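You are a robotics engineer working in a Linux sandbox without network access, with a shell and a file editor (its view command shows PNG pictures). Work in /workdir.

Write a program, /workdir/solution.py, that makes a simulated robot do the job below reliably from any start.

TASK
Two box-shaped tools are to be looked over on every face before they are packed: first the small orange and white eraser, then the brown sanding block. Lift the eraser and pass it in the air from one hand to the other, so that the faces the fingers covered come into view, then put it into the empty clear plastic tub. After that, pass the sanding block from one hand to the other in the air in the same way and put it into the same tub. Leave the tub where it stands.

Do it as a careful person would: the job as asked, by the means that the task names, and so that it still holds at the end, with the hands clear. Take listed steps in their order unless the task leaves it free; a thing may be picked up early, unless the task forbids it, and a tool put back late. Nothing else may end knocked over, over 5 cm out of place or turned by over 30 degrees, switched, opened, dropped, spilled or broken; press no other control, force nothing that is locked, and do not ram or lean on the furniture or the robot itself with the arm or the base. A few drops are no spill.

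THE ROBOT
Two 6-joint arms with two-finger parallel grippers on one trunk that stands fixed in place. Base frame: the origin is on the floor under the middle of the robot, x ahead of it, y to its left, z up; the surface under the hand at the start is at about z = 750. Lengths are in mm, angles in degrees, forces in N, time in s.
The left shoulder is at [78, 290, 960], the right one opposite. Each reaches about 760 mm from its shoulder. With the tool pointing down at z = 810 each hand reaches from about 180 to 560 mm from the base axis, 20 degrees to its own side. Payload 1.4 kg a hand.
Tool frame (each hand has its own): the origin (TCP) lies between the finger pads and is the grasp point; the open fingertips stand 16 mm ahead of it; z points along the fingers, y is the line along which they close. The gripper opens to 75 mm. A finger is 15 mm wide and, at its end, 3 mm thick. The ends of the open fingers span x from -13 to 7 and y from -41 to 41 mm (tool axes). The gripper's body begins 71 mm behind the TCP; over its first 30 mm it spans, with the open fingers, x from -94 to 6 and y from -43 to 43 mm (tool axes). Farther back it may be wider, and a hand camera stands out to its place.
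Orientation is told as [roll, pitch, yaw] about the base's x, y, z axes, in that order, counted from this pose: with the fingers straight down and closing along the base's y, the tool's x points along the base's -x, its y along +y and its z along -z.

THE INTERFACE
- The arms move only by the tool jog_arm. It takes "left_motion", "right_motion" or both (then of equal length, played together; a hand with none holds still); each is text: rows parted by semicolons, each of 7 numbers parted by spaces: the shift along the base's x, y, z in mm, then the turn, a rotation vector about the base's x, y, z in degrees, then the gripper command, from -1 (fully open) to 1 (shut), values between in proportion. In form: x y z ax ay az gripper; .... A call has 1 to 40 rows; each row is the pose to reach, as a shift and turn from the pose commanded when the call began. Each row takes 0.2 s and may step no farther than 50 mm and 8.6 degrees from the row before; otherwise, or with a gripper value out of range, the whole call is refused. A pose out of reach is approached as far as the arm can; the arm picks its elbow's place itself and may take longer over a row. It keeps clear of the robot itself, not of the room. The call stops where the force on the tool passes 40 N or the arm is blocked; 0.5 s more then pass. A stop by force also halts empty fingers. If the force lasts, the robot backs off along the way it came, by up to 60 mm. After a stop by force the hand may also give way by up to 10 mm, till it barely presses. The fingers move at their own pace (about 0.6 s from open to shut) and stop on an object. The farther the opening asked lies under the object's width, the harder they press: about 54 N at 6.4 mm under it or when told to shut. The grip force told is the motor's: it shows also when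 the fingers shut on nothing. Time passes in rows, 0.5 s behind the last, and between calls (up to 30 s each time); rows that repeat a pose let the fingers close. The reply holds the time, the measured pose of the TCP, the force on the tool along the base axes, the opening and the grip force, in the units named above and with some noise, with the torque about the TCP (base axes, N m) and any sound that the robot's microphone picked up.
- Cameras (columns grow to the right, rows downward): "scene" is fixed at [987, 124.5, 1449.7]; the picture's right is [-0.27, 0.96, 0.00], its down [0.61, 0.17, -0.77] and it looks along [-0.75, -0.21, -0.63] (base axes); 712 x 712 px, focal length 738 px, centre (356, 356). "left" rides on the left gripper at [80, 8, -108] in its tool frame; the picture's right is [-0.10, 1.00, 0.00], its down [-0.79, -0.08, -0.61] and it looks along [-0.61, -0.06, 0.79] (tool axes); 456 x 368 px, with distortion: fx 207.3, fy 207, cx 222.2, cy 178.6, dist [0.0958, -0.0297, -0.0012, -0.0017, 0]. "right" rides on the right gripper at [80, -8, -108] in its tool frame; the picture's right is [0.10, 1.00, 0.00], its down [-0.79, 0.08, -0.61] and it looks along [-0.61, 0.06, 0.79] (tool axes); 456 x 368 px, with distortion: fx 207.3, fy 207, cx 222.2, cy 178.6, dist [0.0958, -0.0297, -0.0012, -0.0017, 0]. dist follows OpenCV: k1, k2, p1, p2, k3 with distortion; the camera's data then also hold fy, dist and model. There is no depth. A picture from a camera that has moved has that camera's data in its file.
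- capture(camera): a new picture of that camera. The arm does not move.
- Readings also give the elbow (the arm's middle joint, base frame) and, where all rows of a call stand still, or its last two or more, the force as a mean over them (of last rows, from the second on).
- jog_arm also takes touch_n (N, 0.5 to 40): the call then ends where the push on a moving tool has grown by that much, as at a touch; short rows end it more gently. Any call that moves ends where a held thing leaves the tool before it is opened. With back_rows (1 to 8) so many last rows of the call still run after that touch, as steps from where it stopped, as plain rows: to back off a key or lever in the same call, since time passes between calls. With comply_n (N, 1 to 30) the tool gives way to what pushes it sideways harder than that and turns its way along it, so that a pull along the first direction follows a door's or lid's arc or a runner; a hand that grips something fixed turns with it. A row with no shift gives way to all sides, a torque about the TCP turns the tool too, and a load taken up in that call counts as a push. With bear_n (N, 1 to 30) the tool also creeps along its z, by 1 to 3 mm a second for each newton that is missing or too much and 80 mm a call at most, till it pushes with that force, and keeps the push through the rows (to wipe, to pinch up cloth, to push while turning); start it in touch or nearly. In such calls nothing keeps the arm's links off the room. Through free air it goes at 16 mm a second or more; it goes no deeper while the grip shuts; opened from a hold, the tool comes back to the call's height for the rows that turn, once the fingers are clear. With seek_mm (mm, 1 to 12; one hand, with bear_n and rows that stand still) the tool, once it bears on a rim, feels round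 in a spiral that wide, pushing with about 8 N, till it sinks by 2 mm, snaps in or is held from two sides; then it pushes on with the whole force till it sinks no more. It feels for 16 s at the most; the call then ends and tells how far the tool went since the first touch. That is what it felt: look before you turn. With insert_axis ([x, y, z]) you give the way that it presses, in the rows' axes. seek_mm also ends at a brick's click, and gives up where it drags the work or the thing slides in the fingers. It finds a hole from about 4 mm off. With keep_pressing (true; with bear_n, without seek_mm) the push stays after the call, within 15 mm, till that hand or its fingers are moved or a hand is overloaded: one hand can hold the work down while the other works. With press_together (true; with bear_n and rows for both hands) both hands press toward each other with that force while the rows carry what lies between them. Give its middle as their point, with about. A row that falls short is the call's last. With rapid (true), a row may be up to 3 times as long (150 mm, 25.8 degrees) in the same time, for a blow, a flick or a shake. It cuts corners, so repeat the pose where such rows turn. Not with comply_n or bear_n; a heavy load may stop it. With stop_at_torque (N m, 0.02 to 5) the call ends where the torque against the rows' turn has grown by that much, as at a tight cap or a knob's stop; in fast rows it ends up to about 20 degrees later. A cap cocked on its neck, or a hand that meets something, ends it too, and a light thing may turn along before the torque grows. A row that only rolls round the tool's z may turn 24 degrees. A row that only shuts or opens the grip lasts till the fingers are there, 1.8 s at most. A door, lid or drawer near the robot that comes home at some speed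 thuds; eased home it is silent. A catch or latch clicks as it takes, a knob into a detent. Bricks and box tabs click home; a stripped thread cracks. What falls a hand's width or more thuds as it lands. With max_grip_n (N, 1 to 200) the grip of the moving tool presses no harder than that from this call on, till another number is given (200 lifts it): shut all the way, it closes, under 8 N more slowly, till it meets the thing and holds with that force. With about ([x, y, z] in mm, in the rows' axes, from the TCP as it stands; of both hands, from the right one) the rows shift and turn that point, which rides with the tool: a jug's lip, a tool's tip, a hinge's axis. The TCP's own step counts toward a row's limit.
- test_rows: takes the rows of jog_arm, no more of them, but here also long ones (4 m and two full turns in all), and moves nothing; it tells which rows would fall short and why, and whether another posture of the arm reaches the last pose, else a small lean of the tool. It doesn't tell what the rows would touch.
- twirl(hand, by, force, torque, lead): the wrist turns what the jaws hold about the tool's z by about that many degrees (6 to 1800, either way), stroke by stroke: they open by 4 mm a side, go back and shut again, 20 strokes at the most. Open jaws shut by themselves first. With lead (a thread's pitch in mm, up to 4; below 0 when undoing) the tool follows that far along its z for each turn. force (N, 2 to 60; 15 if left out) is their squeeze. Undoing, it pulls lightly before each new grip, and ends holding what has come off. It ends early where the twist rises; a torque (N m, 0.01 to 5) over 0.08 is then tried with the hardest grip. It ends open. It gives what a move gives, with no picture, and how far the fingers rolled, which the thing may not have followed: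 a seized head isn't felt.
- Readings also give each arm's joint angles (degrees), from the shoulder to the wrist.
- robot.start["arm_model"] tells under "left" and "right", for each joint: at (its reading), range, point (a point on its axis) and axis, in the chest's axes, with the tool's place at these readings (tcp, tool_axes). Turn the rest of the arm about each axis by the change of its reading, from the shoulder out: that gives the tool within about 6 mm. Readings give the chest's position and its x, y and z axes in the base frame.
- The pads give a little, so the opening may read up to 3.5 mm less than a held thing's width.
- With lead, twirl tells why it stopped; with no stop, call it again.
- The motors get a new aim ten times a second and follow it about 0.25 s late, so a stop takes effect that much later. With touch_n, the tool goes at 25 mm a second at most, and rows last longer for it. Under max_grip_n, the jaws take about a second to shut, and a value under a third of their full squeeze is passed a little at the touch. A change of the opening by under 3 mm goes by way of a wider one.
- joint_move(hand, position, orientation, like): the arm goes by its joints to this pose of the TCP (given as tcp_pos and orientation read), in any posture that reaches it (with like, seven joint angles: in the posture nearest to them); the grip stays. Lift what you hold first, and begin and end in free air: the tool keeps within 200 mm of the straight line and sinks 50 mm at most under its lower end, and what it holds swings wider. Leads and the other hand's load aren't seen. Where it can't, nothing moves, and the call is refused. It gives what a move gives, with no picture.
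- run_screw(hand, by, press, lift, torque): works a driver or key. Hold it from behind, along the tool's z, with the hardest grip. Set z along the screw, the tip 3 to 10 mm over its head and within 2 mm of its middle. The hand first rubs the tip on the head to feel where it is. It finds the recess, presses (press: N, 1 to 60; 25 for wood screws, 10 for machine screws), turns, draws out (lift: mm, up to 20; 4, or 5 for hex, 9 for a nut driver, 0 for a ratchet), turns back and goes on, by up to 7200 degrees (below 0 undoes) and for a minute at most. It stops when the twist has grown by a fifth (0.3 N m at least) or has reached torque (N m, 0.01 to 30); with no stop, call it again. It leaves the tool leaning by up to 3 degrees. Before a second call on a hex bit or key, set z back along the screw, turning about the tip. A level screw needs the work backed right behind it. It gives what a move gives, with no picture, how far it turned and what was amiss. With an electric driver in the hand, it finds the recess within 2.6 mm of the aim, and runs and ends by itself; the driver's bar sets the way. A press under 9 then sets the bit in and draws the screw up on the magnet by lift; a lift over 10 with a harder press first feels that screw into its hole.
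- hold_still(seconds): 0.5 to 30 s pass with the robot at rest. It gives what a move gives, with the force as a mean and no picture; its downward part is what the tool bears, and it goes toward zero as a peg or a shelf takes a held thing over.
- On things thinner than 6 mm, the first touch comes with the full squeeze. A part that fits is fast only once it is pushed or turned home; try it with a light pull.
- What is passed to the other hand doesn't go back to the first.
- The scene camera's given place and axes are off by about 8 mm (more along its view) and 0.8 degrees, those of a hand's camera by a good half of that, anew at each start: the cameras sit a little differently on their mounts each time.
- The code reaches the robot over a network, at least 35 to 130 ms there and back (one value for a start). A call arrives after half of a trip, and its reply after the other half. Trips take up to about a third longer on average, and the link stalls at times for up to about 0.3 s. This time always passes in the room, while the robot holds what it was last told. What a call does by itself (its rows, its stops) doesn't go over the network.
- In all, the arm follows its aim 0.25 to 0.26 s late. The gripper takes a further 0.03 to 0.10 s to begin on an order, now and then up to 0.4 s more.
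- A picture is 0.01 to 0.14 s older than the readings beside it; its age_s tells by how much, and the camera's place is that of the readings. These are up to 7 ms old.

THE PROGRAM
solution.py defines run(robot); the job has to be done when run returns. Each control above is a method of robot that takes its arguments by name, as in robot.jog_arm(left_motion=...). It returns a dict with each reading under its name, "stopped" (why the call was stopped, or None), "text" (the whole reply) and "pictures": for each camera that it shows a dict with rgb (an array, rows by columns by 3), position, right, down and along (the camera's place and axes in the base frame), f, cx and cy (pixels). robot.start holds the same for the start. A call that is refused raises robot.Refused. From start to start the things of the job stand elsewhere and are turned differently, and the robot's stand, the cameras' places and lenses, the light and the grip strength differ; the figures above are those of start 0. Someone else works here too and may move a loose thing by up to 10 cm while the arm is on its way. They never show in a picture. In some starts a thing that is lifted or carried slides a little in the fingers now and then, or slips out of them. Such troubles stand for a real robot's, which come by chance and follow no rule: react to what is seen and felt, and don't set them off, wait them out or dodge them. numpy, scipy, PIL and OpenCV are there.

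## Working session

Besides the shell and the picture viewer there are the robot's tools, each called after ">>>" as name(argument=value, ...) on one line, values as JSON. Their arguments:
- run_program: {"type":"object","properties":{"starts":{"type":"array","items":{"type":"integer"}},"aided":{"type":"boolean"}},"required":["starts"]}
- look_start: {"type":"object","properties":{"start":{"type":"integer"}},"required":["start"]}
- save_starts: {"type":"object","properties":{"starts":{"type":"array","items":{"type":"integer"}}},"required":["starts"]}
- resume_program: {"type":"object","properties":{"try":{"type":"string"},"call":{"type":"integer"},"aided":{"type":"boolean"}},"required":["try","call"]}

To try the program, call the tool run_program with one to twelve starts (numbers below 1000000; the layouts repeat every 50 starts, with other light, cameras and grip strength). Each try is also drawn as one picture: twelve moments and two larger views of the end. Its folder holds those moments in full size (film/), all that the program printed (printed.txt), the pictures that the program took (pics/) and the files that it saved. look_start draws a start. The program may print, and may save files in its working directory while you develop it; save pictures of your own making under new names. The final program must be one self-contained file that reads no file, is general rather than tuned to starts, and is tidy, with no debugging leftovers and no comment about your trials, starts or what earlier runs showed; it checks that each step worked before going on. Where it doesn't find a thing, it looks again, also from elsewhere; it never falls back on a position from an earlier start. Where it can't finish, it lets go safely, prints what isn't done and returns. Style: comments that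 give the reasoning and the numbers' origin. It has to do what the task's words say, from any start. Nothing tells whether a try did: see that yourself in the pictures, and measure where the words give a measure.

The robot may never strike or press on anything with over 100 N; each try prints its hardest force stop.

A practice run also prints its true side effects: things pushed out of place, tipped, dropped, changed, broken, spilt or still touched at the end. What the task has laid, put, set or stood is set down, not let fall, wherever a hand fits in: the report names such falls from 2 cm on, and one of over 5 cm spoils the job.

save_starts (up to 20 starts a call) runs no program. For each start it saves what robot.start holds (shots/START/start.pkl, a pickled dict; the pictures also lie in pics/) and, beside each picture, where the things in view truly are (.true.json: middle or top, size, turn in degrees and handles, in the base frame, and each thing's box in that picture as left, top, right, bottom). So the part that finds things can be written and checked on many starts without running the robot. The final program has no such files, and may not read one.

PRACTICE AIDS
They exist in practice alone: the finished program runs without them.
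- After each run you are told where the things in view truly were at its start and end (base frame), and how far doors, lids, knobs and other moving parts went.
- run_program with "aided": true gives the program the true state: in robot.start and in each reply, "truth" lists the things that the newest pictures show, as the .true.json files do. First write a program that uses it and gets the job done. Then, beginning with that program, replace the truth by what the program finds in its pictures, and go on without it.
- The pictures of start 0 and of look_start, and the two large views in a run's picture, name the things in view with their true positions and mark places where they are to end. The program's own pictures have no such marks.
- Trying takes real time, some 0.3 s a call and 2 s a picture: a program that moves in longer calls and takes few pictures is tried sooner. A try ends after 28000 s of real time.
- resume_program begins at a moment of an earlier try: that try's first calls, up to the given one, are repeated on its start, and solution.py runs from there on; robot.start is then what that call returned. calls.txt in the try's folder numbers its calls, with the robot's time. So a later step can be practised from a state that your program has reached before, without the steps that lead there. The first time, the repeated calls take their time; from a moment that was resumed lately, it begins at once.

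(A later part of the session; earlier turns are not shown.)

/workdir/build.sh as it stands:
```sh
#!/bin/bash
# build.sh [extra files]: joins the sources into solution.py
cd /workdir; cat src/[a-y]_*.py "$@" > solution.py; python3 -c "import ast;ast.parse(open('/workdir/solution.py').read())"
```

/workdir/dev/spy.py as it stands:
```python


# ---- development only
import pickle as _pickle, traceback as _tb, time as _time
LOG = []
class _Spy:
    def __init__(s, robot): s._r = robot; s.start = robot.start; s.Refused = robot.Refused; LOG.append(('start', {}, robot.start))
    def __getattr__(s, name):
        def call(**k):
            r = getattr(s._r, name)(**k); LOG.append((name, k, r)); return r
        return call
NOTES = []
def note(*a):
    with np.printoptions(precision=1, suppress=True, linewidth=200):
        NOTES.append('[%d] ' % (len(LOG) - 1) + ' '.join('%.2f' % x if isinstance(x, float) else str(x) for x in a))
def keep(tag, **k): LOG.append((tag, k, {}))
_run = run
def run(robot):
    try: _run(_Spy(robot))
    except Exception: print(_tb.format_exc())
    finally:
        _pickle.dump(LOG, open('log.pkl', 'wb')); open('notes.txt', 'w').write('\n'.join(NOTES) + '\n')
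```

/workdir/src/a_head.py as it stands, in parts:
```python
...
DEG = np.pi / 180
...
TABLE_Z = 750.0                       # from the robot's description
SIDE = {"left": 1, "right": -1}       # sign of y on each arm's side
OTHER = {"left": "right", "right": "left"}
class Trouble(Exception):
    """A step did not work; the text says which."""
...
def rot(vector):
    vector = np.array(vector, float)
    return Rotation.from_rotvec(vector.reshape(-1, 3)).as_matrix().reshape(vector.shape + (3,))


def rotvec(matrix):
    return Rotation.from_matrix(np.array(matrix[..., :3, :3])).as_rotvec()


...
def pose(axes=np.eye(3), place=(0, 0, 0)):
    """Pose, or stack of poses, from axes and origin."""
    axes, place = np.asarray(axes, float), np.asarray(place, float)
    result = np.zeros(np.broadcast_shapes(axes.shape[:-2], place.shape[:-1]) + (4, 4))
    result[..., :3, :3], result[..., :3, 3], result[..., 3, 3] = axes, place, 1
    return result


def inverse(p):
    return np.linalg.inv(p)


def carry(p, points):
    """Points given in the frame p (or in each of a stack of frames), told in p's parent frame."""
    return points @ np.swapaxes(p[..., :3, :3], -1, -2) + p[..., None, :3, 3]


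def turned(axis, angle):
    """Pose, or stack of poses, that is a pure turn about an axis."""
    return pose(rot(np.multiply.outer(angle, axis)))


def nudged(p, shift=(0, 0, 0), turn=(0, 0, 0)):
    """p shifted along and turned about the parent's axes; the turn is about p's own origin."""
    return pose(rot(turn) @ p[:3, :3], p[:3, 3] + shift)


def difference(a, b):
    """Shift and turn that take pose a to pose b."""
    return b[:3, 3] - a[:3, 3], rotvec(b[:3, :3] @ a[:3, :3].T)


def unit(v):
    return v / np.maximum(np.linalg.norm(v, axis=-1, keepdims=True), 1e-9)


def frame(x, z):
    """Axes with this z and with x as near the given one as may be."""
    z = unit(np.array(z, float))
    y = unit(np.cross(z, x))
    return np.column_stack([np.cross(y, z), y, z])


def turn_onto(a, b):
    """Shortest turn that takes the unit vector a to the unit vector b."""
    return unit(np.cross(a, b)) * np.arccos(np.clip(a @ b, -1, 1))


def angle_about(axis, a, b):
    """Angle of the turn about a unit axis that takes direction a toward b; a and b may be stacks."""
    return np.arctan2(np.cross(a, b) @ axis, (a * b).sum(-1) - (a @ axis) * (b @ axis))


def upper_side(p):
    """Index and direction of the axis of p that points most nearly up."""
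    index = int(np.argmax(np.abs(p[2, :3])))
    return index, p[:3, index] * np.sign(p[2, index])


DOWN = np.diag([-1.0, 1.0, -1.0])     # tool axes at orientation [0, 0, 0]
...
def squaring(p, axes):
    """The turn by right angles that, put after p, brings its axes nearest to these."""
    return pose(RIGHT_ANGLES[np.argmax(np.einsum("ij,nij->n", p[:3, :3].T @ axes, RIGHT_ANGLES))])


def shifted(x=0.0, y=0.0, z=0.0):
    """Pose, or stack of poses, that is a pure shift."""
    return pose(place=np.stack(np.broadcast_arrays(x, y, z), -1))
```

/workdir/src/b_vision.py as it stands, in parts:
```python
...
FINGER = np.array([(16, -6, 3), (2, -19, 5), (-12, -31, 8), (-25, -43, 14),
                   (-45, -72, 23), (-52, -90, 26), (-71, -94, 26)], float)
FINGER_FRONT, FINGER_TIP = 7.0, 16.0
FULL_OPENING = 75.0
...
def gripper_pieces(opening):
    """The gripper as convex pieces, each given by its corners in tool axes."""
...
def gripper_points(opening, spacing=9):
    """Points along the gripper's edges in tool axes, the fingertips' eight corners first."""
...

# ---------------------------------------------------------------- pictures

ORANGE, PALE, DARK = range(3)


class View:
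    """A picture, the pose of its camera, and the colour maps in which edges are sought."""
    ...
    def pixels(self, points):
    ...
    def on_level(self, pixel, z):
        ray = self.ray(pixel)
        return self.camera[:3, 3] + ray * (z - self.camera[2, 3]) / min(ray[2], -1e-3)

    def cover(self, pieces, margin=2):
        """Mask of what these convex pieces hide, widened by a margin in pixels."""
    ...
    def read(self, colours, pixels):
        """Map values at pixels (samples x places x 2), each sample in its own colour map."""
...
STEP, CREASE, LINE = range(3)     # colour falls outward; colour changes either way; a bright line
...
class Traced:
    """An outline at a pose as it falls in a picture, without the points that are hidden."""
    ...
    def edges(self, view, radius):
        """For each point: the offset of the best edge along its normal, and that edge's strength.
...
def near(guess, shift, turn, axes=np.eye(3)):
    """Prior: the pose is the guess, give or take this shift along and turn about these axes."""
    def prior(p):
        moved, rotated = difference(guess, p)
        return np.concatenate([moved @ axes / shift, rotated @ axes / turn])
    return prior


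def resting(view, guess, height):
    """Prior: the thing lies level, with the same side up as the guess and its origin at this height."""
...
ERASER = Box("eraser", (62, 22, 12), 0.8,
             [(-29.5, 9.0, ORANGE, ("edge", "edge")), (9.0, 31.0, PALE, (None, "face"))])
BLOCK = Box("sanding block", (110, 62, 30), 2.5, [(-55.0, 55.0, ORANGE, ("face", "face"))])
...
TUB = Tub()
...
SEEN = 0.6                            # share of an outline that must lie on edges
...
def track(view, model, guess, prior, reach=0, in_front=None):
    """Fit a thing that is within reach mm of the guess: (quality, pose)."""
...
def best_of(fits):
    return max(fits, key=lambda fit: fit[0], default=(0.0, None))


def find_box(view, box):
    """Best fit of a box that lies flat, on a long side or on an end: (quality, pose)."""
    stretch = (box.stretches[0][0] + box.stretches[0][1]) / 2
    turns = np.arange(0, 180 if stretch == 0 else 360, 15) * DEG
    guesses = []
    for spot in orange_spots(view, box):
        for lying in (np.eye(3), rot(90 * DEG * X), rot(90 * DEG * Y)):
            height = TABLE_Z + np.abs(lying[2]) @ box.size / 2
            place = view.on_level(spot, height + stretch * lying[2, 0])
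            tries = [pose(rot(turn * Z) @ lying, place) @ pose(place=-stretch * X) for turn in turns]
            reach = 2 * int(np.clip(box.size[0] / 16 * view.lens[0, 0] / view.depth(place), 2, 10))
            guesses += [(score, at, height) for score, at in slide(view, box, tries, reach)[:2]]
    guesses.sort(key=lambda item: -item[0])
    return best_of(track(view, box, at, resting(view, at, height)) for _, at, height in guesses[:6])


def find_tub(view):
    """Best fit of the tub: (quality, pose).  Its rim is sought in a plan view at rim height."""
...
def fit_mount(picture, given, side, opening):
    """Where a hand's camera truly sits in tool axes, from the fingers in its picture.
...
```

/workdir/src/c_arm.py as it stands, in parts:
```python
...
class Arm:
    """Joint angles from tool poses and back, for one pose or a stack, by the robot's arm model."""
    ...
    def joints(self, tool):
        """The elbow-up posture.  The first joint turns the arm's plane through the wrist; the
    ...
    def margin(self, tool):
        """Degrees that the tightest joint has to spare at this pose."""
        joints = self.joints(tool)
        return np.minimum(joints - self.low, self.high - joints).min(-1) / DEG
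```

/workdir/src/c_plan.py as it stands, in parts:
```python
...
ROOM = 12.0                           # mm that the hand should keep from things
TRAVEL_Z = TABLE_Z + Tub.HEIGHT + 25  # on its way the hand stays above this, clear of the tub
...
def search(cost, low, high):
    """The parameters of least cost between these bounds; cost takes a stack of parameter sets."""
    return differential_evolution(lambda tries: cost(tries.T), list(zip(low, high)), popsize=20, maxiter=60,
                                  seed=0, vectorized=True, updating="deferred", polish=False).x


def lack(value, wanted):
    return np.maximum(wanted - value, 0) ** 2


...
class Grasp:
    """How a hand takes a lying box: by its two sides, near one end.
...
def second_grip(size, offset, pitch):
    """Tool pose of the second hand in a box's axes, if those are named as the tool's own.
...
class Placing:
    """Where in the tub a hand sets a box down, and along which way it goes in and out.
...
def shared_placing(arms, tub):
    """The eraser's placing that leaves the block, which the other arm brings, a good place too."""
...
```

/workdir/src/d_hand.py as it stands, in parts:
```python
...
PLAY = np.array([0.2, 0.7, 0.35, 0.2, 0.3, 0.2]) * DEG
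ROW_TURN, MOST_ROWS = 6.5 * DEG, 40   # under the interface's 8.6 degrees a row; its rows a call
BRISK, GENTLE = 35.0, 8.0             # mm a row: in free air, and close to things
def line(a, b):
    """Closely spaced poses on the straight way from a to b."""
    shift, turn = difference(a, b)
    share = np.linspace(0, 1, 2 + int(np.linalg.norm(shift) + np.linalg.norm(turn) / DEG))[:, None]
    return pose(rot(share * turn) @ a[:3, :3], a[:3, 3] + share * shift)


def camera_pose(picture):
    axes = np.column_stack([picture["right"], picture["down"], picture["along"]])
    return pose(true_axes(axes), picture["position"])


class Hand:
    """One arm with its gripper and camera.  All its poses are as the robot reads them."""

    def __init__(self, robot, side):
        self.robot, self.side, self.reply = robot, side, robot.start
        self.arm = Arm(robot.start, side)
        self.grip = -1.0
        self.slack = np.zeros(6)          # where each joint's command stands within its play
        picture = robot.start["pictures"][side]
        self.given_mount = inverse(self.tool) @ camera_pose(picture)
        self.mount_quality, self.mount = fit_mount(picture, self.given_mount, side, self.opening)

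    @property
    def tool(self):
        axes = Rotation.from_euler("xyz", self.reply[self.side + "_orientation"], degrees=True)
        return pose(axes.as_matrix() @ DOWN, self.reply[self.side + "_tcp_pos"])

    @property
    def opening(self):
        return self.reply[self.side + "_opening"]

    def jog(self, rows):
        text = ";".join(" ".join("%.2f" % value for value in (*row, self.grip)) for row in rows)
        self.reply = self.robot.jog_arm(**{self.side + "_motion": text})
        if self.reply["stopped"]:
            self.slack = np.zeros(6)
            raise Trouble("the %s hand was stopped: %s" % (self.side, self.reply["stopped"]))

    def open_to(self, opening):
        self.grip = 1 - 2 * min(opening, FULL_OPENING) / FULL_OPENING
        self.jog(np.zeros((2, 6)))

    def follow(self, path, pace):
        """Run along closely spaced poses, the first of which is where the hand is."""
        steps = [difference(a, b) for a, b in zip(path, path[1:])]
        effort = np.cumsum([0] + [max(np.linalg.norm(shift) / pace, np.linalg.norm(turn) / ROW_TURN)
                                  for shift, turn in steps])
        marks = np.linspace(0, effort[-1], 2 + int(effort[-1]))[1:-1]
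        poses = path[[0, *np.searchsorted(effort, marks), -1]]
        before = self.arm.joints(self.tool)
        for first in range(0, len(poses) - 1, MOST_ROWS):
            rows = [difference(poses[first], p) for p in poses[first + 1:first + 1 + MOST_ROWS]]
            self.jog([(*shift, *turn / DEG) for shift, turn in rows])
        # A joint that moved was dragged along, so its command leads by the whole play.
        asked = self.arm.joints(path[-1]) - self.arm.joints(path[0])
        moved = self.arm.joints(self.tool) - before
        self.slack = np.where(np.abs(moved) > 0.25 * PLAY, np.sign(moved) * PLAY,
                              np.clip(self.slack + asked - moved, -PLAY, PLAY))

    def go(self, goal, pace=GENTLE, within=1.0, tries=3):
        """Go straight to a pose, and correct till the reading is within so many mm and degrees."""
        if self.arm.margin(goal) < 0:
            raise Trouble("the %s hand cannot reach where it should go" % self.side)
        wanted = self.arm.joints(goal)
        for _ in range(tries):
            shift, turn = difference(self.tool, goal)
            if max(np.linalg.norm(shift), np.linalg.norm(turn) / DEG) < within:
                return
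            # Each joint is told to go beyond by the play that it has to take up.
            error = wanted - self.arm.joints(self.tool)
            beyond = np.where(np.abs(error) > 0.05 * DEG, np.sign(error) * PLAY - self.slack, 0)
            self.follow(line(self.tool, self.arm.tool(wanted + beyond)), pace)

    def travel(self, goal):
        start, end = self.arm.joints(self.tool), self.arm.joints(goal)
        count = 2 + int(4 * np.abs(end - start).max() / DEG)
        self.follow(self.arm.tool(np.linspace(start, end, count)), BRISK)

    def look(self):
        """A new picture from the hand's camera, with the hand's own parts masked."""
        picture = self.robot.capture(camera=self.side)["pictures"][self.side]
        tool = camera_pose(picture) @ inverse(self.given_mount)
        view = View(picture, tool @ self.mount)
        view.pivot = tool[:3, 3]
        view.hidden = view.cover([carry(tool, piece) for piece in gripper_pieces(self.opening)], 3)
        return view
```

View /workdir/dev/a.jpg

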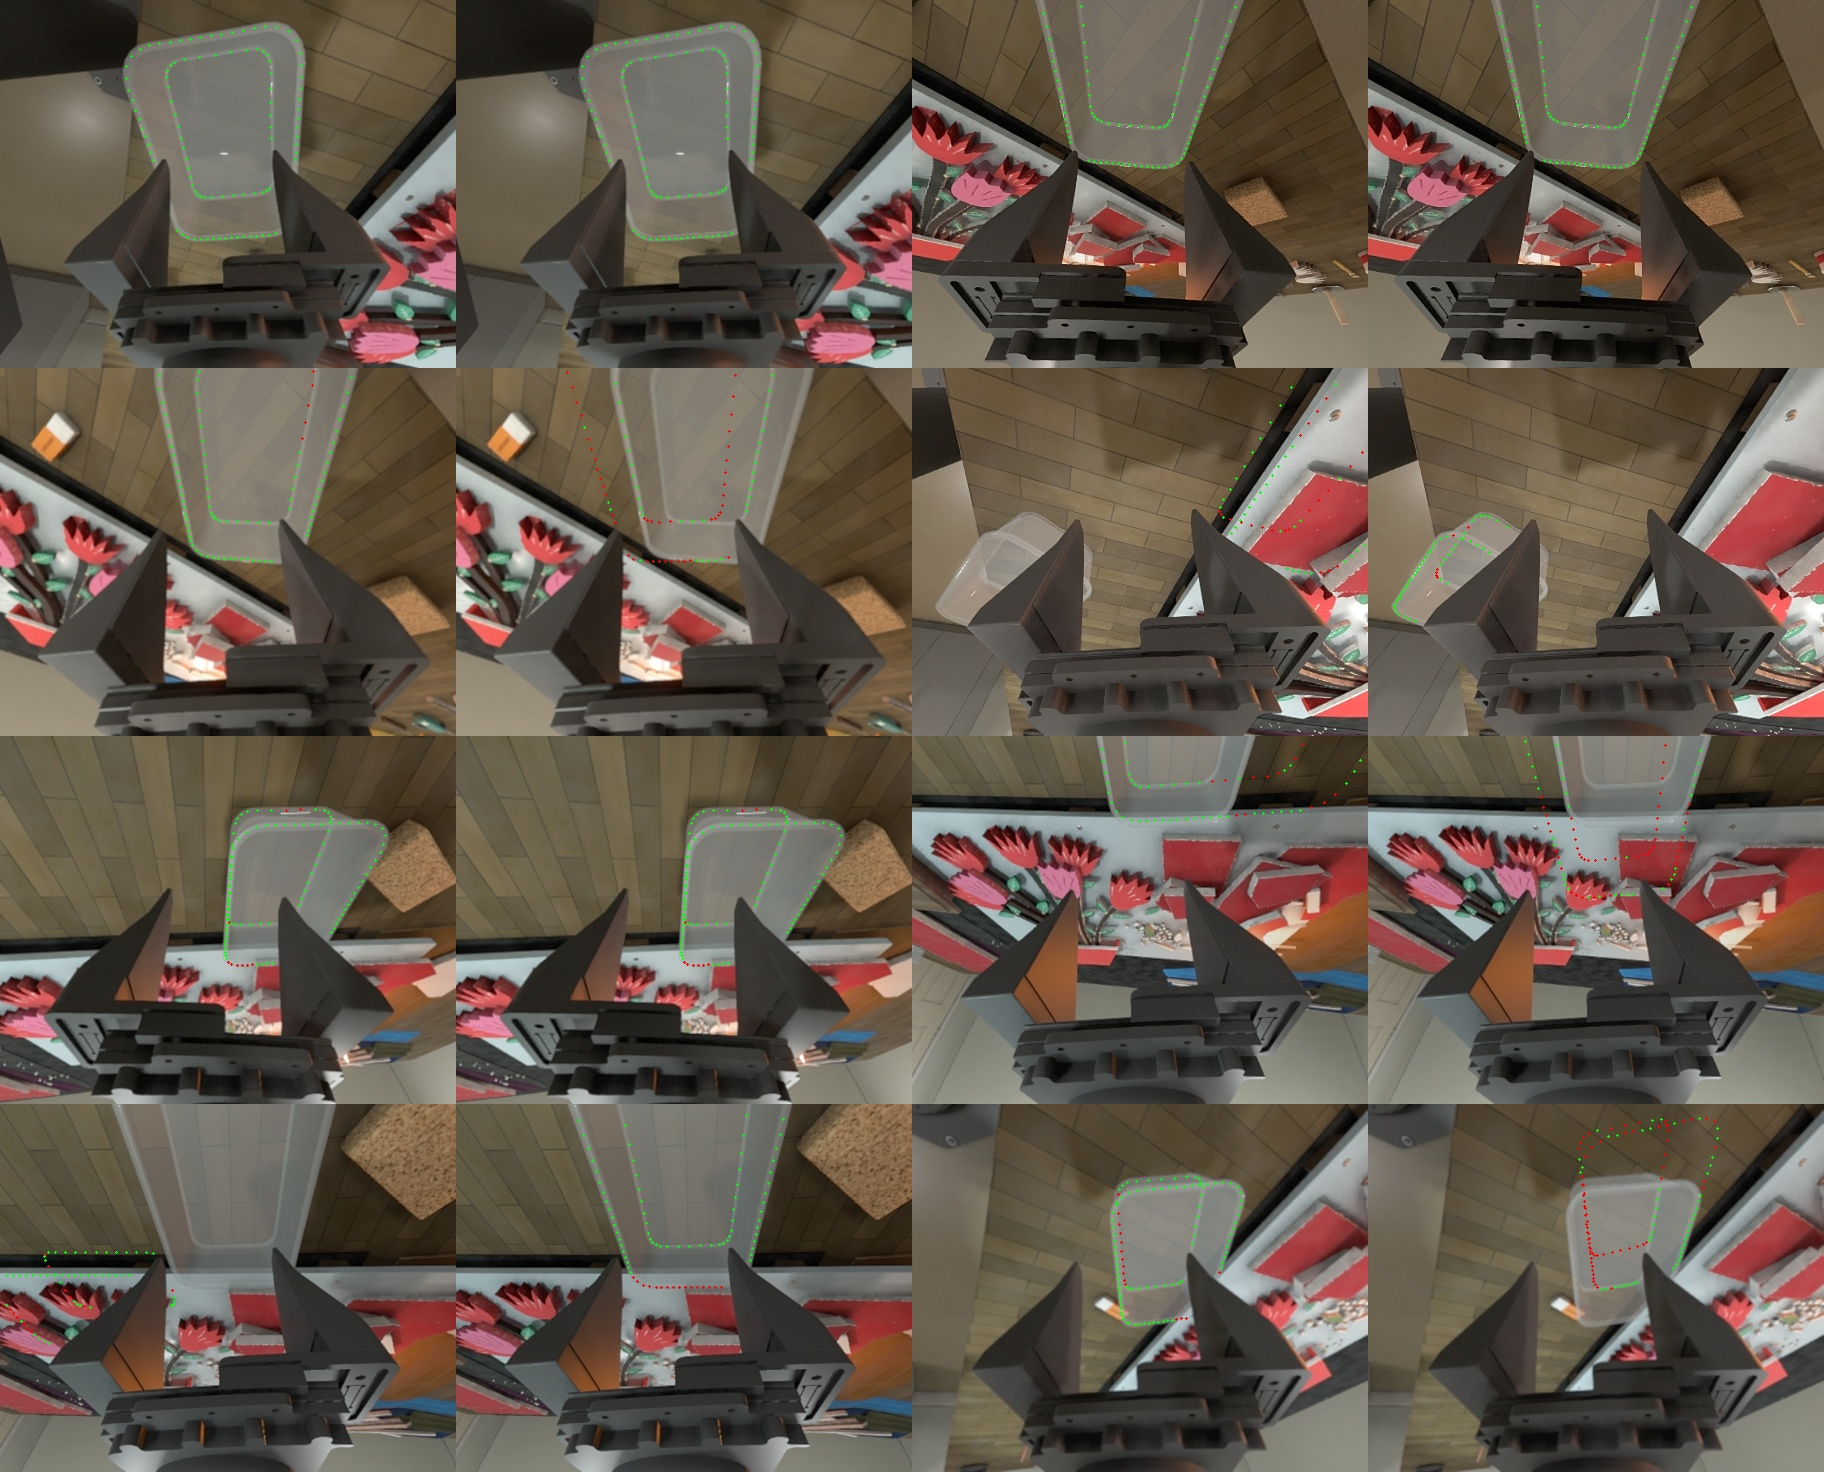

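```bash
cd /workdir; python3 - <<'E'
p='src/b_vision.py'; s=open(p).read()
s=s.replace('''

# ---------------------------------------------------------------- pictures
''','''

def gripper_distance(points, opening):
    """About how far points in tool axes are from the fingers and the space between them."""
    x, y, z = np.moveaxis(points, -1, 0)
    back, thick = (np.interp(-z, -FINGER[:, 0], FINGER[:, i]) for i in (1, 2))
    return beyond(np.stack([x - FINGER_FRONT, back - x, np.abs(y) - opening / 2 - thick, z - FINGER_TIP], -1))


# ---------------------------------------------------------------- pictures
''')
open(p,'w').write(s)
E
cat >> src/c_plan.py <<'E'


class Passing:
    """How the second hand takes a box from the first, and where in the air they meet.

    The second hand comes from the side, at right angles to the first and with its straight
    edges facing the first one's, and closes on the two faces that the first does not cover."""
    STAND_OFF, RETREAT = 75.0, 70.0    # mm that the hands are back along their z, before and after

    def __init__(self, giver, taker, box, pitch):
        self.giver, self.taker, self.box = giver, taker, box
        held = giver.held
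        square = squaring(held, np.eye(3)) @ pose(frame(-X, SIDE[giver.side] * Y))
        self.size = size = np.abs(square[:3, :3].T) @ box.size
        self.opening = min(size[1] + 26, FULL_OPENING)
        self.release = min(size[2] + 20, FULL_OPENING)
        # As near the middle as leaves room between the hands; if none does, with less pitch.
        offsets = np.arange(size[0] / 6, size[0] / 2 - 9)
        for share in (1, 0.5, 0):
            grips = square @ second_grip(size, offsets, np.full(len(offsets), pitch * share))
            rooms = self.between(held @ grips)
            choice = np.argmin(2 * lack(rooms, ROOM + 2) + 4 * np.arange(len(offsets)))
            self.grip, self.room = grips[choice], rooms[choice]
            if self.room > ROOM - 4:
                break
        # Around this pose both arms have most to spare: the first hand points forward on the
        # second one's side, and the second hand's camera looks down on the box.
        self.usual = pose(frame((0, -0.6 * SIDE[giver.side], -0.8), X), (490, -200 * SIDE[giver.side], 950))
        choice = search(lambda tries: self.judge(tries)[0], (-60, -80, -30, *[-0.5] * 3), (60, 80, 50, *[0.5] * 3))
        self.cost, self.spare, self.tool = (value[0] for value in self.judge(choice[None]))
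        self.choice = choice #dev
        self.possible = self.spare > 3 and self.room > 3 and size[1] < FULL_OPENING - 10

    def between(self, takers):
        """Least room between the hands as one comes and the other goes; takers in the giver's axes."""
        backs = [shifted(z=-back) for back in (0, 15, 30)]
        ways = np.array([takers @ back for back in backs] + [inverse(back) @ takers for back in backs])
        return np.minimum(
            gripper_distance(carry(ways, gripper_points(self.opening, 4)), self.release).min((0, -1)),
            gripper_distance(carry(inverse(ways), gripper_points(self.release, 4)), self.opening).min((0, -1)))

    def judge(self, tries):
        shift, turn = tries[:, :3], tries[:, 3:]
        giver = pose(rot(turn) @ self.usual[:3, :3], self.usual[:3, 3] + shift)
        taker = giver @ self.giver.held @ self.grip
        spare, low = np.inf, np.inf
        for hand, tool, back in ((self.giver, giver, self.RETREAT), (self.taker, taker, self.STAND_OFF)):
            ends = np.array([tool, tool @ shifted(z=-back)])
            spare = np.minimum(spare, hand.arm.margin(ends).min(0))
            low = np.minimum(low, carry(ends, gripper_points(FULL_OPENING, 30))[..., 2].min((0, -1)))
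        cost = lack(spare, 28) / 4 + lack(low, TRAVEL_Z) + ((shift / 25) ** 2 + (turn / (6 * DEG)) ** 2).sum(1)
        return cost, spare, giver
E
python3 - <<'E'
p='/workdir/src/d_hand.py'; s=open(p).read()
a=s.index('class Hand:')
s=s[:a]+'''class Hand:
    """One arm with its gripper and camera.  All its poses are as the robot reads them."""

    def __init__(self, robot, side, readings):
        self.robot, self.side, self.readings = robot, side, readings
        self.arm = Arm(robot.start, side)
        self.grip = -1.0
        self.slack = np.zeros(6)          # where each joint's command stands within its play
        self.box, self.held = None, None  # what it holds, and that box's pose in tool axes
        self.way_out = None               # while it is among things: the pose from which it came
        picture = robot.start["pictures"][side]
        self.given_mount = inverse(self.tool) @ camera_pose(picture)
        self.mount_quality, self.mount = fit_mount(picture, self.given_mount, side, self.opening)

    @property
    def tool(self):
        axes = Rotation.from_euler("xyz", self.readings[self.side + "_orientation"], degrees=True)
        return pose(axes.as_matrix() @ DOWN, self.readings[self.side + "_tcp_pos"])

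    @property
    def opening(self):
        return self.readings[self.side + "_opening"]

    def jog(self, rows):
        text = ";".join(" ".join("%.2f" % value for value in (*row, self.grip)) for row in rows)
        self.readings.update(self.robot.jog_arm(**{self.side + "_motion": text}))
        if self.readings["stopped"]:
            self.slack = np.zeros(6)
            raise Trouble("the %s hand was stopped: %s" % (self.side, self.readings["stopped"]))

    def set_opening(self, opening):
        self.grip = 1 - 2 * min(opening, FULL_OPENING) / FULL_OPENING
        self.jog(np.zeros((2, 6)))

    def grips(self, width):
        """Whether the shut fingers stand on something this wide; the pads give by up to 3.5 mm."""
        return self.grip == 1 and width - 5 < self.opening < width + 3

    def holds(self):
        """Whether the box that the hand took is still in it."""
        if self.box and not self.grips(np.abs(self.held[1, :3]).round() @ self.box.size):
            self.box = None
        return self.box is not None

    def let_go(self, opening):
        self.box = None
        self.set_opening(opening)

    def follow(self, path, pace):
        """Run along closely spaced poses, the first of which is where the hand is."""
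        steps = [difference(a, b) for a, b in zip(path, path[1:])]
        effort = np.cumsum([0] + [max(np.linalg.norm(shift) / pace, np.linalg.norm(turn) / ROW_TURN)
                                  for shift, turn in steps])
        marks = np.linspace(0, effort[-1], 2 + int(effort[-1]))[1:-1]
        poses = path[[0, *np.searchsorted(effort, marks), -1]]
        before = self.arm.joints(self.tool)
        for first in range(0, len(poses) - 1, MOST_ROWS):
            rows = [difference(poses[first], p) for p in poses[first + 1:first + 1 + MOST_ROWS]]
            self.jog([(*shift, *turn / DEG) for shift, turn in rows])
        # A joint that moved was dragged along, so its command leads by the whole play.
        asked = self.arm.joints(path[-1]) - self.arm.joints(path[0])
        moved = self.arm.joints(self.tool) - before
        self.slack = np.where(np.abs(moved) > 0.25 * PLAY, np.sign(moved) * PLAY,
                              np.clip(self.slack + asked - moved, -PLAY, PLAY))

    def go(self, goal, pace=GENTLE, within=2.0, tries=3):
        """Go straight to a pose, and correct till the reading is within so many mm and degrees."""
        if self.arm.margin(goal) < -6:
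            raise Trouble("the %s hand cannot reach where it should go" % self.side)
        wanted = self.arm.joints(goal)
        for _ in range(tries):
            if apart(self.tool, goal) < within:
                return
            # Each joint is told to go beyond by the play that it has to take up.
            error = wanted - self.arm.joints(self.tool)
            beyond = np.where(np.abs(error) > 0.05 * DEG, np.sign(error) * PLAY - self.slack, 0)
            self.follow(line(self.tool, self.arm.tool(wanted + beyond)), pace)

    def travel(self, goal):
        """Go a long way by turning all joints evenly, raised wherever that would lead too low."""
        if apart(self.tool, goal) < 15:
            return
        start, end = self.arm.joints(self.tool), self.arm.joints(goal)
        path = self.arm.tool(np.linspace(start, end, 2 + int(4 * np.abs(end - start).max() / DEG)))
        points = gripper_points(FULL_OPENING, 30)
        if self.box:
            points = np.vstack([points, carry(self.held, self.box.corners)])
        raised = shifted(z=np.maximum(TRAVEL_Z - carry(path, points)[..., 2].min(1), 0)) @ path
        self.follow(np.concatenate([line(path[0], raised[0]), raised, line(raised[-1], goal)]), BRISK)
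        note(self.side, 'travel off', *difference(self.tool, goal), 'raised', (raised - path).max()) #dev

    def withdraw(self):
        """Go back out from among things, the way the hand came."""
        goal, self.way_out = self.way_out, None
        if goal is not None:
            self.go(goal, 2 * GENTLE, tries=1)

    def park(self):
        """Out to the side, clear of the other arm's work and of the scene camera's view."""
        self.travel(pose(DOWN, (300, 460 * SIDE[self.side], 1000)))

    def look(self):
        """A new picture from the hand's camera, with the hand's own parts masked."""
        picture = self.robot.capture(camera=self.side)["pictures"][self.side]
        tool = camera_pose(picture) @ inverse(self.given_mount)
        view = View(picture, tool @ self.mount)
        view.pivot = tool[:3, 3]
        view.hidden = view.cover([carry(tool, piece) for piece in gripper_pieces(self.opening)], 3)
        self.readings.update(self.pose_readings(tool)) if False else None #dev
        view.picture = picture #dev
        return view

    def check_load(self, view=None):
        """Make sure that the box is still held, and see where in the fingers it now sits."""
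        box = self.box
        if not self.holds():
            raise Trouble("the %s hand has lost what it held" % self.side)
        view, tool = view or self.look(), self.tool
        # The pads centre and square the box; it can only slide and turn in their plane.
        square = squaring(self.held, np.eye(3))
        angle = angle_about(Y, X, (self.held @ square)[:3, 0])
        guess = tool @ shifted(*self.held[:3, 3] * (1, 0, 1)) @ turned(Y, angle) @ inverse(square)
        prior = near(guess, np.array([8, 1.5, 8]), np.array([1.5, 10, 1.5]) * DEG, tool[:3, :3])
        quality, at = track(view, box, guess, prior, 12)
        show(view, 'load', box, at, quality) #dev
        note('load', self.side, quality, (inverse(tool) @ at)[:3, 3], rotvec(inverse(tool) @ at @ square) / DEG, 'was', self.held[:3, 3], 'op', self.opening) #dev
        if quality > SEEN:
            self.held = inverse(tool) @ at
'''
s=s.replace("        self.readings.update(self.pose_readings(tool)) if False else None #dev\n","")
open(p,'w').write(s)
p='/workdir/src/a_head.py'; s=open(p).read()
s=s.replace('''def unit(v):''','''def apart(a, b):
    """The larger of the distance in mm and the angle in degrees between two poses."""
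    shift, turn = difference(a, b)
    return max(np.linalg.norm(shift), np.linalg.norm(turn) / DEG)


def unit(v):''')
open(p,'w').write(s)
E
cat > src/e_job.py <<'E'


# ---------------------------------------------------------------- the job

ATTEMPTS = 8                          # for each box; a slip or a moved thing costs one


def levelled(view, model, at, floor=TABLE_Z):
    """A fitted pose set level and moved along the line of sight till the thing is on the floor."""
    index, up = upper_side(at)
    height = floor + (0 if model is TUB else model.size[index] / 2)
    return pose(rot(turn_onto(up, Z)) @ at[:3, :3], view.on_level(view.pixels(at[:3, 3]), height))


class Job:
    def __init__(self, robot):
        self.robot = robot
        readings = dict(robot.start)
        self.hands = {side: Hand(robot, side, readings) for side in SIDE}
        self.things = {}                  # where each thing that is not in a hand lies
        self.passed = {}                  # the hand to which each box has been passed
        self.packed = {}                  # each box that is in the tub, with its pose in the tub's axes

    def scene(self):
        picture = self.robot.capture(camera="scene")["pictures"]["scene"]
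        view = View(picture, camera_pose(picture))
        view.picture = picture #dev
        return view

    def survey(self, models):
        """Find these things with the scene camera."""
        view = self.scene()
        for model in models:
            quality, at = find_tub(view) if model is TUB else find_box(view, model)
            show(view, 'survey', model, at, quality) #dev
            if quality < SEEN:
                raise Trouble("the %s was not found" % model.name)
            self.things[model] = levelled(view, model, at)
            note('survey', model.name, quality, self.things[model][:3, 3], upper_side(at)[0]) #dev

    def steer(self, hand, sight, goal, within, up=None, looks=4):
        """Look and move in turn till the hand is seen to be at goal, a pose in the axes of a thing."""
        for _ in range(looks):
            at = sight()
            shift, turn = difference(hand.tool, at @ goal)
            note('  steer', shift, turn / DEG) #dev
            if apart(hand.tool, at @ goal) < within:
                return
            self.advance(hand, at, goal, up)

    @staticmethod
    def advance(hand, at, goal, up=None, **options):
        """Move the hand to a pose in the axes of a thing that it sees at `at`.

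        A level thing that seems tilted shows by how much the hand's own tilt is misread; the
        shift is turned back by that, so that the hand goes truly down and not askew."""
        shift, turn = difference(hand.tool, at @ goal)
        if up is not None:
            shift = rot(turn_onto(at[:3, :3] @ up, Z)) @ shift
        hand.go(nudged(hand.tool, shift, turn), **options)

    def pick(self, box, hands):
        at = self.things[box]
        others = {model: p for model, p in self.things.items() if model is not box}
        plans = [(Grasp(hand.arm, box, at, others), hand) for hand in hands]
        grasp, hand = min(plans, key=lambda plan: plan[0].cost)
        note('grasp', hand.side, grasp.cost, grasp.spare, grasp.room) #dev
        if not grasp.possible:
            raise Trouble("no hand can get at the %s" % box.name)
        hand.set_opening(grasp.opening)
        hand.travel(at @ pose(place=95 * grasp.way) @ grasp.tool)

        view = hand.look()
        quality, seen = track(view, box, at, resting(view, at, at[2, 3]), 30)
        show(view, 'hover', box, seen, quality) #dev
        note('hover', quality, *difference(at, seen)) #dev
        if quality < SEEN:
            raise Trouble("the %s is not where it was seen" % box.name)
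        others = {model: seen @ inverse(at) @ p for model, p in others.items()}
        grasp = Grasp(hand.arm, box, seen, others)
        note('grasp', hand.side, grasp.cost, grasp.spare, grasp.room) #dev
        up = upper_side(seen)[1] @ seen[:3, :3]
        above, entry = (pose(place=rise * grasp.way) @ grasp.tool for rise in (95, grasp.depth + 10))
        hand.travel(seen @ above)

        def sight():
            nonlocal seen
            view = hand.look()
            quality, now = track(view, box, seen, near(seen, 6, 2 * DEG), 8)
            show(view, 'pick', box, now, quality) #dev
            note('pick', quality, difference(seen, now)[0], difference(seen, now)[1] / DEG) #dev
            if quality < SEEN:
                raise Trouble("the %s is not where it was seen" % box.name)
            seen = now
            return seen

        hand.way_out = seen @ above
        self.advance(hand, seen, entry, up, pace=2 * GENTLE)
        self.steer(hand, sight, entry, 3, up)
        self.advance(hand, seen, grasp.tool, up)
        self.steer(hand, sight, grasp.tool, 3, up, looks=2)
        hand.set_opening(0)
        note('closed', hand.opening) #dev
        if not hand.grips(grasp.width):
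            raise Trouble("the %s hand did not get the %s" % (hand.side, box.name))
        hand.box, hand.held = box, inverse(hand.tool) @ seen
        del self.things[box]
        hand.way_out = pose(place=95 * seen[:3, :3] @ grasp.way) @ hand.tool
        hand.withdraw()
        return hand

    def pass_over(self, box, giver):
        taker = self.hands[OTHER[giver.side]]
        giver.check_load()
        if box is ERASER:
            placing = shared_placing((taker.arm, giver.arm), self.things[TUB])[0]
        else:
            placing = Placing(taker.arm, box, self.tub_things(self.things[TUB]))
        self.keep_from = placing.keep_from
        passing = Passing(giver, taker, box, placing.pitch)
        note('passing', passing.cost, passing.spare, passing.room, passing.choice, 'pitch', placing.pitch / DEG, inverse(passing.grip)[:3, 3]) #dev
        if not passing.possible:
            raise Trouble("the %s cannot be passed as it is held" % box.name)
        giver.travel(passing.tool)
        seen = giver.tool @ giver.held
        stand_off, entry = (passing.grip @ shifted(z=-back)
                            for back in (passing.STAND_OFF, min(passing.size[2], 38) + 10))
        taker.set_opening(passing.opening)
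        taker.travel(seen @ stand_off)
        giver.check_load()
        seen = giver.tool @ giver.held
        in_front = [carry(inverse(giver.held), piece) for piece in gripper_pieces(giver.opening)]
        doubt = [12, 6 * DEG, 25]

        def sight():
            nonlocal seen
            view = taker.look()
            quality, now = track(view, box, seen, near(seen, *doubt[:2]), doubt[2], in_front)
            show(view, 'pass', box, now, quality, in_front) #dev
            note('pass', quality, difference(seen, now)[0], difference(seen, now)[1] / DEG) #dev
            if quality < SEEN:
                raise Trouble("the %s hand does not see the %s" % (taker.side, box.name))
            seen, doubt[:] = now, (6, 3 * DEG, 8)
            return seen

        taker.way_out = taker.tool
        self.advance(taker, sight(), entry)
        self.steer(taker, sight, entry, 3)
        self.advance(taker, seen, passing.grip)
        self.steer(taker, sight, passing.grip, 3, looks=2)
        self.scene() #dev
        taker.set_opening(0)
        note('closed', taker.opening, giver.opening) #dev
        if not taker.grips(passing.size[1]):
            raise Trouble("the %s hand did not get the %s" % (taker.side, box.name))
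        taker.box, taker.held, taker.way_out = box, inverse(taker.tool) @ seen, None
        self.passed[box] = taker
        giver.way_out = giver.tool @ shifted(z=-passing.RETREAT)
        giver.let_go(passing.release)
        giver.withdraw()
        giver.park()

    def tub_things(self, tub):
        return {TUB: tub, **{box: tub @ at for box, at in self.packed.items()}}

    def set_down(self, box, hand):
        hand.check_load()
        tub = self.things[TUB]

        def plan(tub):
            keep_from = self.keep_from and {BLOCK: tub @ inverse(self.things[TUB]) @ self.keep_from[BLOCK]}
            placing = Placing(hand.arm, box, self.tub_things(tub), hand.held, keep_from)
            note('placing', placing.cost, placing.spare, placing.room, placing.choice[:2], placing.choice[2:6] / DEG, placing.choice[6]) #dev
            if not placing.possible:
                raise Trouble("the %s hand cannot get the %s into the tub" % (hand.side, box.name))
            return placing

        def over(rise):
            return pose(place=rise * placing.way) @ placing.thing @ inverse(hand.held)

        placing = plan(tub)
        hand.travel(tub @ over(95))
        seen, first = tub, True

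        def sight():
            nonlocal seen, first
            view = hand.look()
            hand.check_load(view)
            view.hidden |= view.cover([carry(hand.tool @ hand.held, box.corners)], 4)
            prior = resting(view, seen, TABLE_Z) if first else near(seen, 6, 2 * DEG)
            quality, now = track(view, TUB, seen, prior, 30 if first else 8)
            show(view, 'tub', TUB, now, quality) #dev
            note('tub', quality, difference(seen, now)[0], difference(seen, now)[1] / DEG) #dev
            if quality < SEEN:
                raise Trouble("the tub is not where it was seen")
            seen, first = now, False
            return seen

        placing = plan(sight())
        hand.travel(seen @ over(95))
        hand.way_out = seen @ over(95)
        self.advance(hand, seen, over(80), Z)
        self.steer(hand, sight, over(80), 4, Z)
        self.advance(hand, seen, over(25), Z)
        self.advance(hand, sight(), over(25), Z)
        self.advance(hand, seen, over(-2), Z, tries=1)
        sight() #dev
        note('down', (inverse(seen) @ hand.tool @ hand.held)[:3, 3], placing.thing[:3, 3]) #dev
        hand.way_out = pose(place=95 * placing.way @ seen[:3, :3].T) @ hand.tool
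        hand.let_go(placing.opening)
        hand.withdraw()
        self.packed[box] = placing.thing
        view = hand.look()
        show(view, 'after', box, seen @ placing.thing, 0) #dev

    def deliver(self, box):
        self.survey([model for model in (TUB, ERASER, BLOCK) if model not in self.packed])
        giver = self.pick(box, self.hands.values())
        self.pass_over(box, giver)
        self.set_down(box, self.passed[box])


def run(robot):
    job = Job(robot)
    for hand in job.hands.values():
        hand.park()
    for box in (ERASER, BLOCK):
        job.deliver(box)
    for hand in job.hands.values():
        hand.park()
E
cat >> dev/spy.py <<'E'
SHOWN = []
def show(view, tag, model, at, quality, in_front=None):
    im = cv2.resize((255 * (view.picture['rgb'][..., ::-1] / 255.) ** 0.7).astype(np.uint8), None, fx=2, fy=2, interpolation=cv2.INTER_CUBIC)
    if at is not None:
        t = Traced(view, model, at, in_front)
        if len(t.points):
            for p, k, st in zip(t.pixels, t.kind, t.edges(view, 1.5)[1]):
                cv2.circle(im, tuple(np.rint(p * 2 + .5).astype(int)), 1, (255, 255, 0) if k == CREASE else (0, 255, 0) if st > .5 else (0, 0, 255), -1)
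    cv2.putText(im, '%d %s %s %.2f' % (len(LOG) - 1, tag, model.name, quality), (8, 28), 0, 0.9, (0, 255, 255), 2)
    cv2.imwrite('v%03d_%03d_%s.jpg' % (len(SHOWN), len(LOG) - 1, tag), im); SHOWN.append(1)
    keep_fit.append((len(LOG) - 1, tag, model.name, at, quality, in_front, view.camera, view.pivot, np.packbits(view.hidden)))
keep_fit = []
_run2 = run
def run(robot):
    try: _run2(robot)
    finally: _pickle.dump(keep_fit, open('fits.pkl', 'wb'))
E
./build.sh dev/spy.py
```

```text
(no output)
```

>>> run_program(starts=[0], aided=true)

```text
start 0: the program ran to its end; ended at 19 s after 6 calls; force stops 0; side effects: none; picture: runs/008_start0/film.png
truly, at the start (base frame, mm): eraser middle [514.0, -190.0, 756.0], turned -60.0 degrees; scrap tub middle [394.0, 1.0, 785.0], turned -64.0 degrees; sanding block middle [443.0, 223.0, 765.0], turned -13.0 degrees; foam offcut middle [678.0, 183.0, 789.0], turned 3.0 degrees
truly, at the end (base frame, mm): eraser middle [514.0, -190.0, 756.0], turned -60.0 degrees; scrap tub middle [394.0, 1.0, 785.0], turned -64.0 degrees; sanding block middle [443.0, 223.0, 765.0], turned -13.0 degrees; foam flower middle [809.0, -95.0, 791.0], turned 90.0 degrees; foam flower middle [811.0, -173.0, 791.0], turned 90.0 degrees; foam flower middle [806.0, -17.0, 791.0], turned 90.0 degrees; foam tulip middle [821.0, -45.0, 807.0], turned 90.0 degrees; foam tulip middle [836.0, -176.0, 807.0], turned 90.0 degrees; foam flower middle [855.0, -213.0, 791.0], turned 90.0 degrees; foam flower middle [835.0, 34.0, 791.0], turned 90.0 degrees; wooden box lid middle [700.0, -476.0, 819.0], turned to -0.0 degrees (shut 0.0, open 100.0); wooden box middle [700.0, -476.0, 781.0], turned 85.0 degrees; pot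 of red poster paint middle [350.0, 760.0, 771.0], turned 90.0 degrees; foam offcut middle [678.0, 183.0, 789.0], turned 3.0 degrees; foam offcut middle [731.0, 172.0, 806.0], turned 67.0 degrees; foam offcut middle [722.0, 179.0, 823.0], turned 94.0 degrees
truly, parts that move: wooden box lid turns from 0 (shut) to 100 (open) degrees: -0 at the start, -0 to -0 on the way, -0 at the end
Traceback (most recent call last):
  File "solution.py", line 1285, in run
    try: _run(_Spy(robot))
         ~~~~^^^^^^^^^^^^^
  File "solution.py", line 1264, in run
    job.deliver(box)
    ~~~~~~~~~~~^^^^^
  File "solution.py", line 1254, in deliver
    giver = self.pick(box, self.hands.values())
  File "solution.py", line 1114, in pick
    raise Trouble("the %s is not where it was seen" % box.name)
<run_path>.Trouble: the eraser is not where it was seen
```

```bash
cd /workdir; cat runs/008_*/notes.txt; ls runs/008_*/
```

```text
[1] left travel off [-1.5  1.3 -3.6] [-0.  0. -0.] raised 0.00
[2] right travel off [ 3.6 -0.6 -0.8] [-0. -0.  0.] raised 0.00
[3] survey tub 0.9412863 [400.    6.7 750. ] 2
[3] survey eraser 0.9952744 [ 522.3 -179.3  761. ] 1
[3] survey sanding block 1.0 [447.8 225.9 765. ] 2
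[3] grasp right 1.35 22.67 13.10
[5] right travel off [ 0.9  1.1 -2.5] [-0. -0.  0.] raised 0.00
[6] hover 0.5634386 [ -3.6 -12.   -5.1] [-0.1  0.   0. ]
calls.txt
film
film.png
fits.pkl
log.pkl
notes.txt
pics
printed.txt
solution.py
v000_003_survey.jpg
v001_003_survey.jpg
v002_003_survey.jpg
v003_006_hover.jpg
```

```bash
cd /workdir; python3 - <<'E'
p='src/b_vision.py'; s=open(p).read()
s=s.replace('''    return best_of(track(view, box, at, resting(view, at, height)) for _, at, height in guesses[:6])''','''    return likeliest(track(view, box, at, resting(view, at, height)) for _, at, height in guesses[:6])''')
s=s.replace('''def find_box(view, box):''','''def likeliest(fits):
    """The best fit of a box; of two that are about as good, the one in which it lies flatter."""
    return max(fits, key=lambda fit: fit[0] + 0.04 * upper_side(fit[1])[0], default=(0.0, None))


def refind_box(view, box, guess, floor):
    """Fit a box near a guess from afar, which may have mistaken flat for on its side."""
    fits = []
    for roll in (0, 90 * DEG):
        at = guess @ turned(X, roll)
        at[2, 3] = floor + box.size[upper_side(at)[0]] / 2
        fits.append(track(view, box, at, resting(view, at, at[2, 3]), 30))
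    return likeliest(fits)


def find_box(view, box):''')
open(p,'w').write(s)
p='src/e_job.py'; s=open(p).read()
s=s.replace("quality, seen = track(view, box, at, resting(view, at, at[2, 3]), 30)","quality, seen = refind_box(view, box, at, TABLE_Z)")
s=s.replace("others = {model: seen @ inverse(at) @ p for","others = {model: seen @ squaring(seen, at[:3, :3]) @ inverse(at) @ p for")
s=s.replace('''        hand.travel(seen @ above)
''','''        hand.set_opening(grasp.opening)
        hand.travel(seen @ above)
''')
open(p,'w').write(s)
p='src/d_hand.py'; s=open(p).read()
s=s.replace('''        self.grip = 1 - 2 * min(opening, FULL_OPENING) / FULL_OPENING
        self.jog(np.zeros((2, 6)))''','''        grip = 1 - 2 * opening / FULL_OPENING
        if grip != self.grip:
            self.grip = grip
            self.jog(np.zeros((2, 6)))''')
open(p,'w').write(s)
E
sed -i "s/'%.2f' % x if isinstance(x, float)/'%.2f' % x if isinstance(x, (float, np.floating))/" dev/spy.py; ./build.sh dev/spy.py
```

```text
(no output)
```

>>> run_program(starts=[0], aided=true)

```text
start 0: the program ran to its end; ended at 176 s after 100 calls; force stops 0; side effects: none; picture: runs/009_start0/film.png
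truly, at the start (base frame, mm): eraser middle [514.0, -190.0, 756.0], turned -60.0 degrees; scrap tub middle [394.0, 1.0, 785.0], turned -64.0 degrees; sanding block middle [443.0, 223.0, 765.0], turned -13.0 degrees; foam offcut middle [678.0, 183.0, 789.0], turned 3.0 degrees
truly, at the end (base frame, mm): eraser middle [374.0, -21.0, 765.0], turned 118.0 degrees; scrap tub middle [394.0, 1.0, 785.0], turned -64.0 degrees; sanding block middle [413.0, -7.0, 785.0], turned 114.0 degrees; wooden box lid middle [700.0, -476.0, 819.0], turned to -0.0 degrees (shut 0.0, open 100.0)
truly, parts that move: wooden box lid turns from 0 (shut) to 100 (open) degrees: -0 at the start, -0 to -0 on the way, -0 at the end
```

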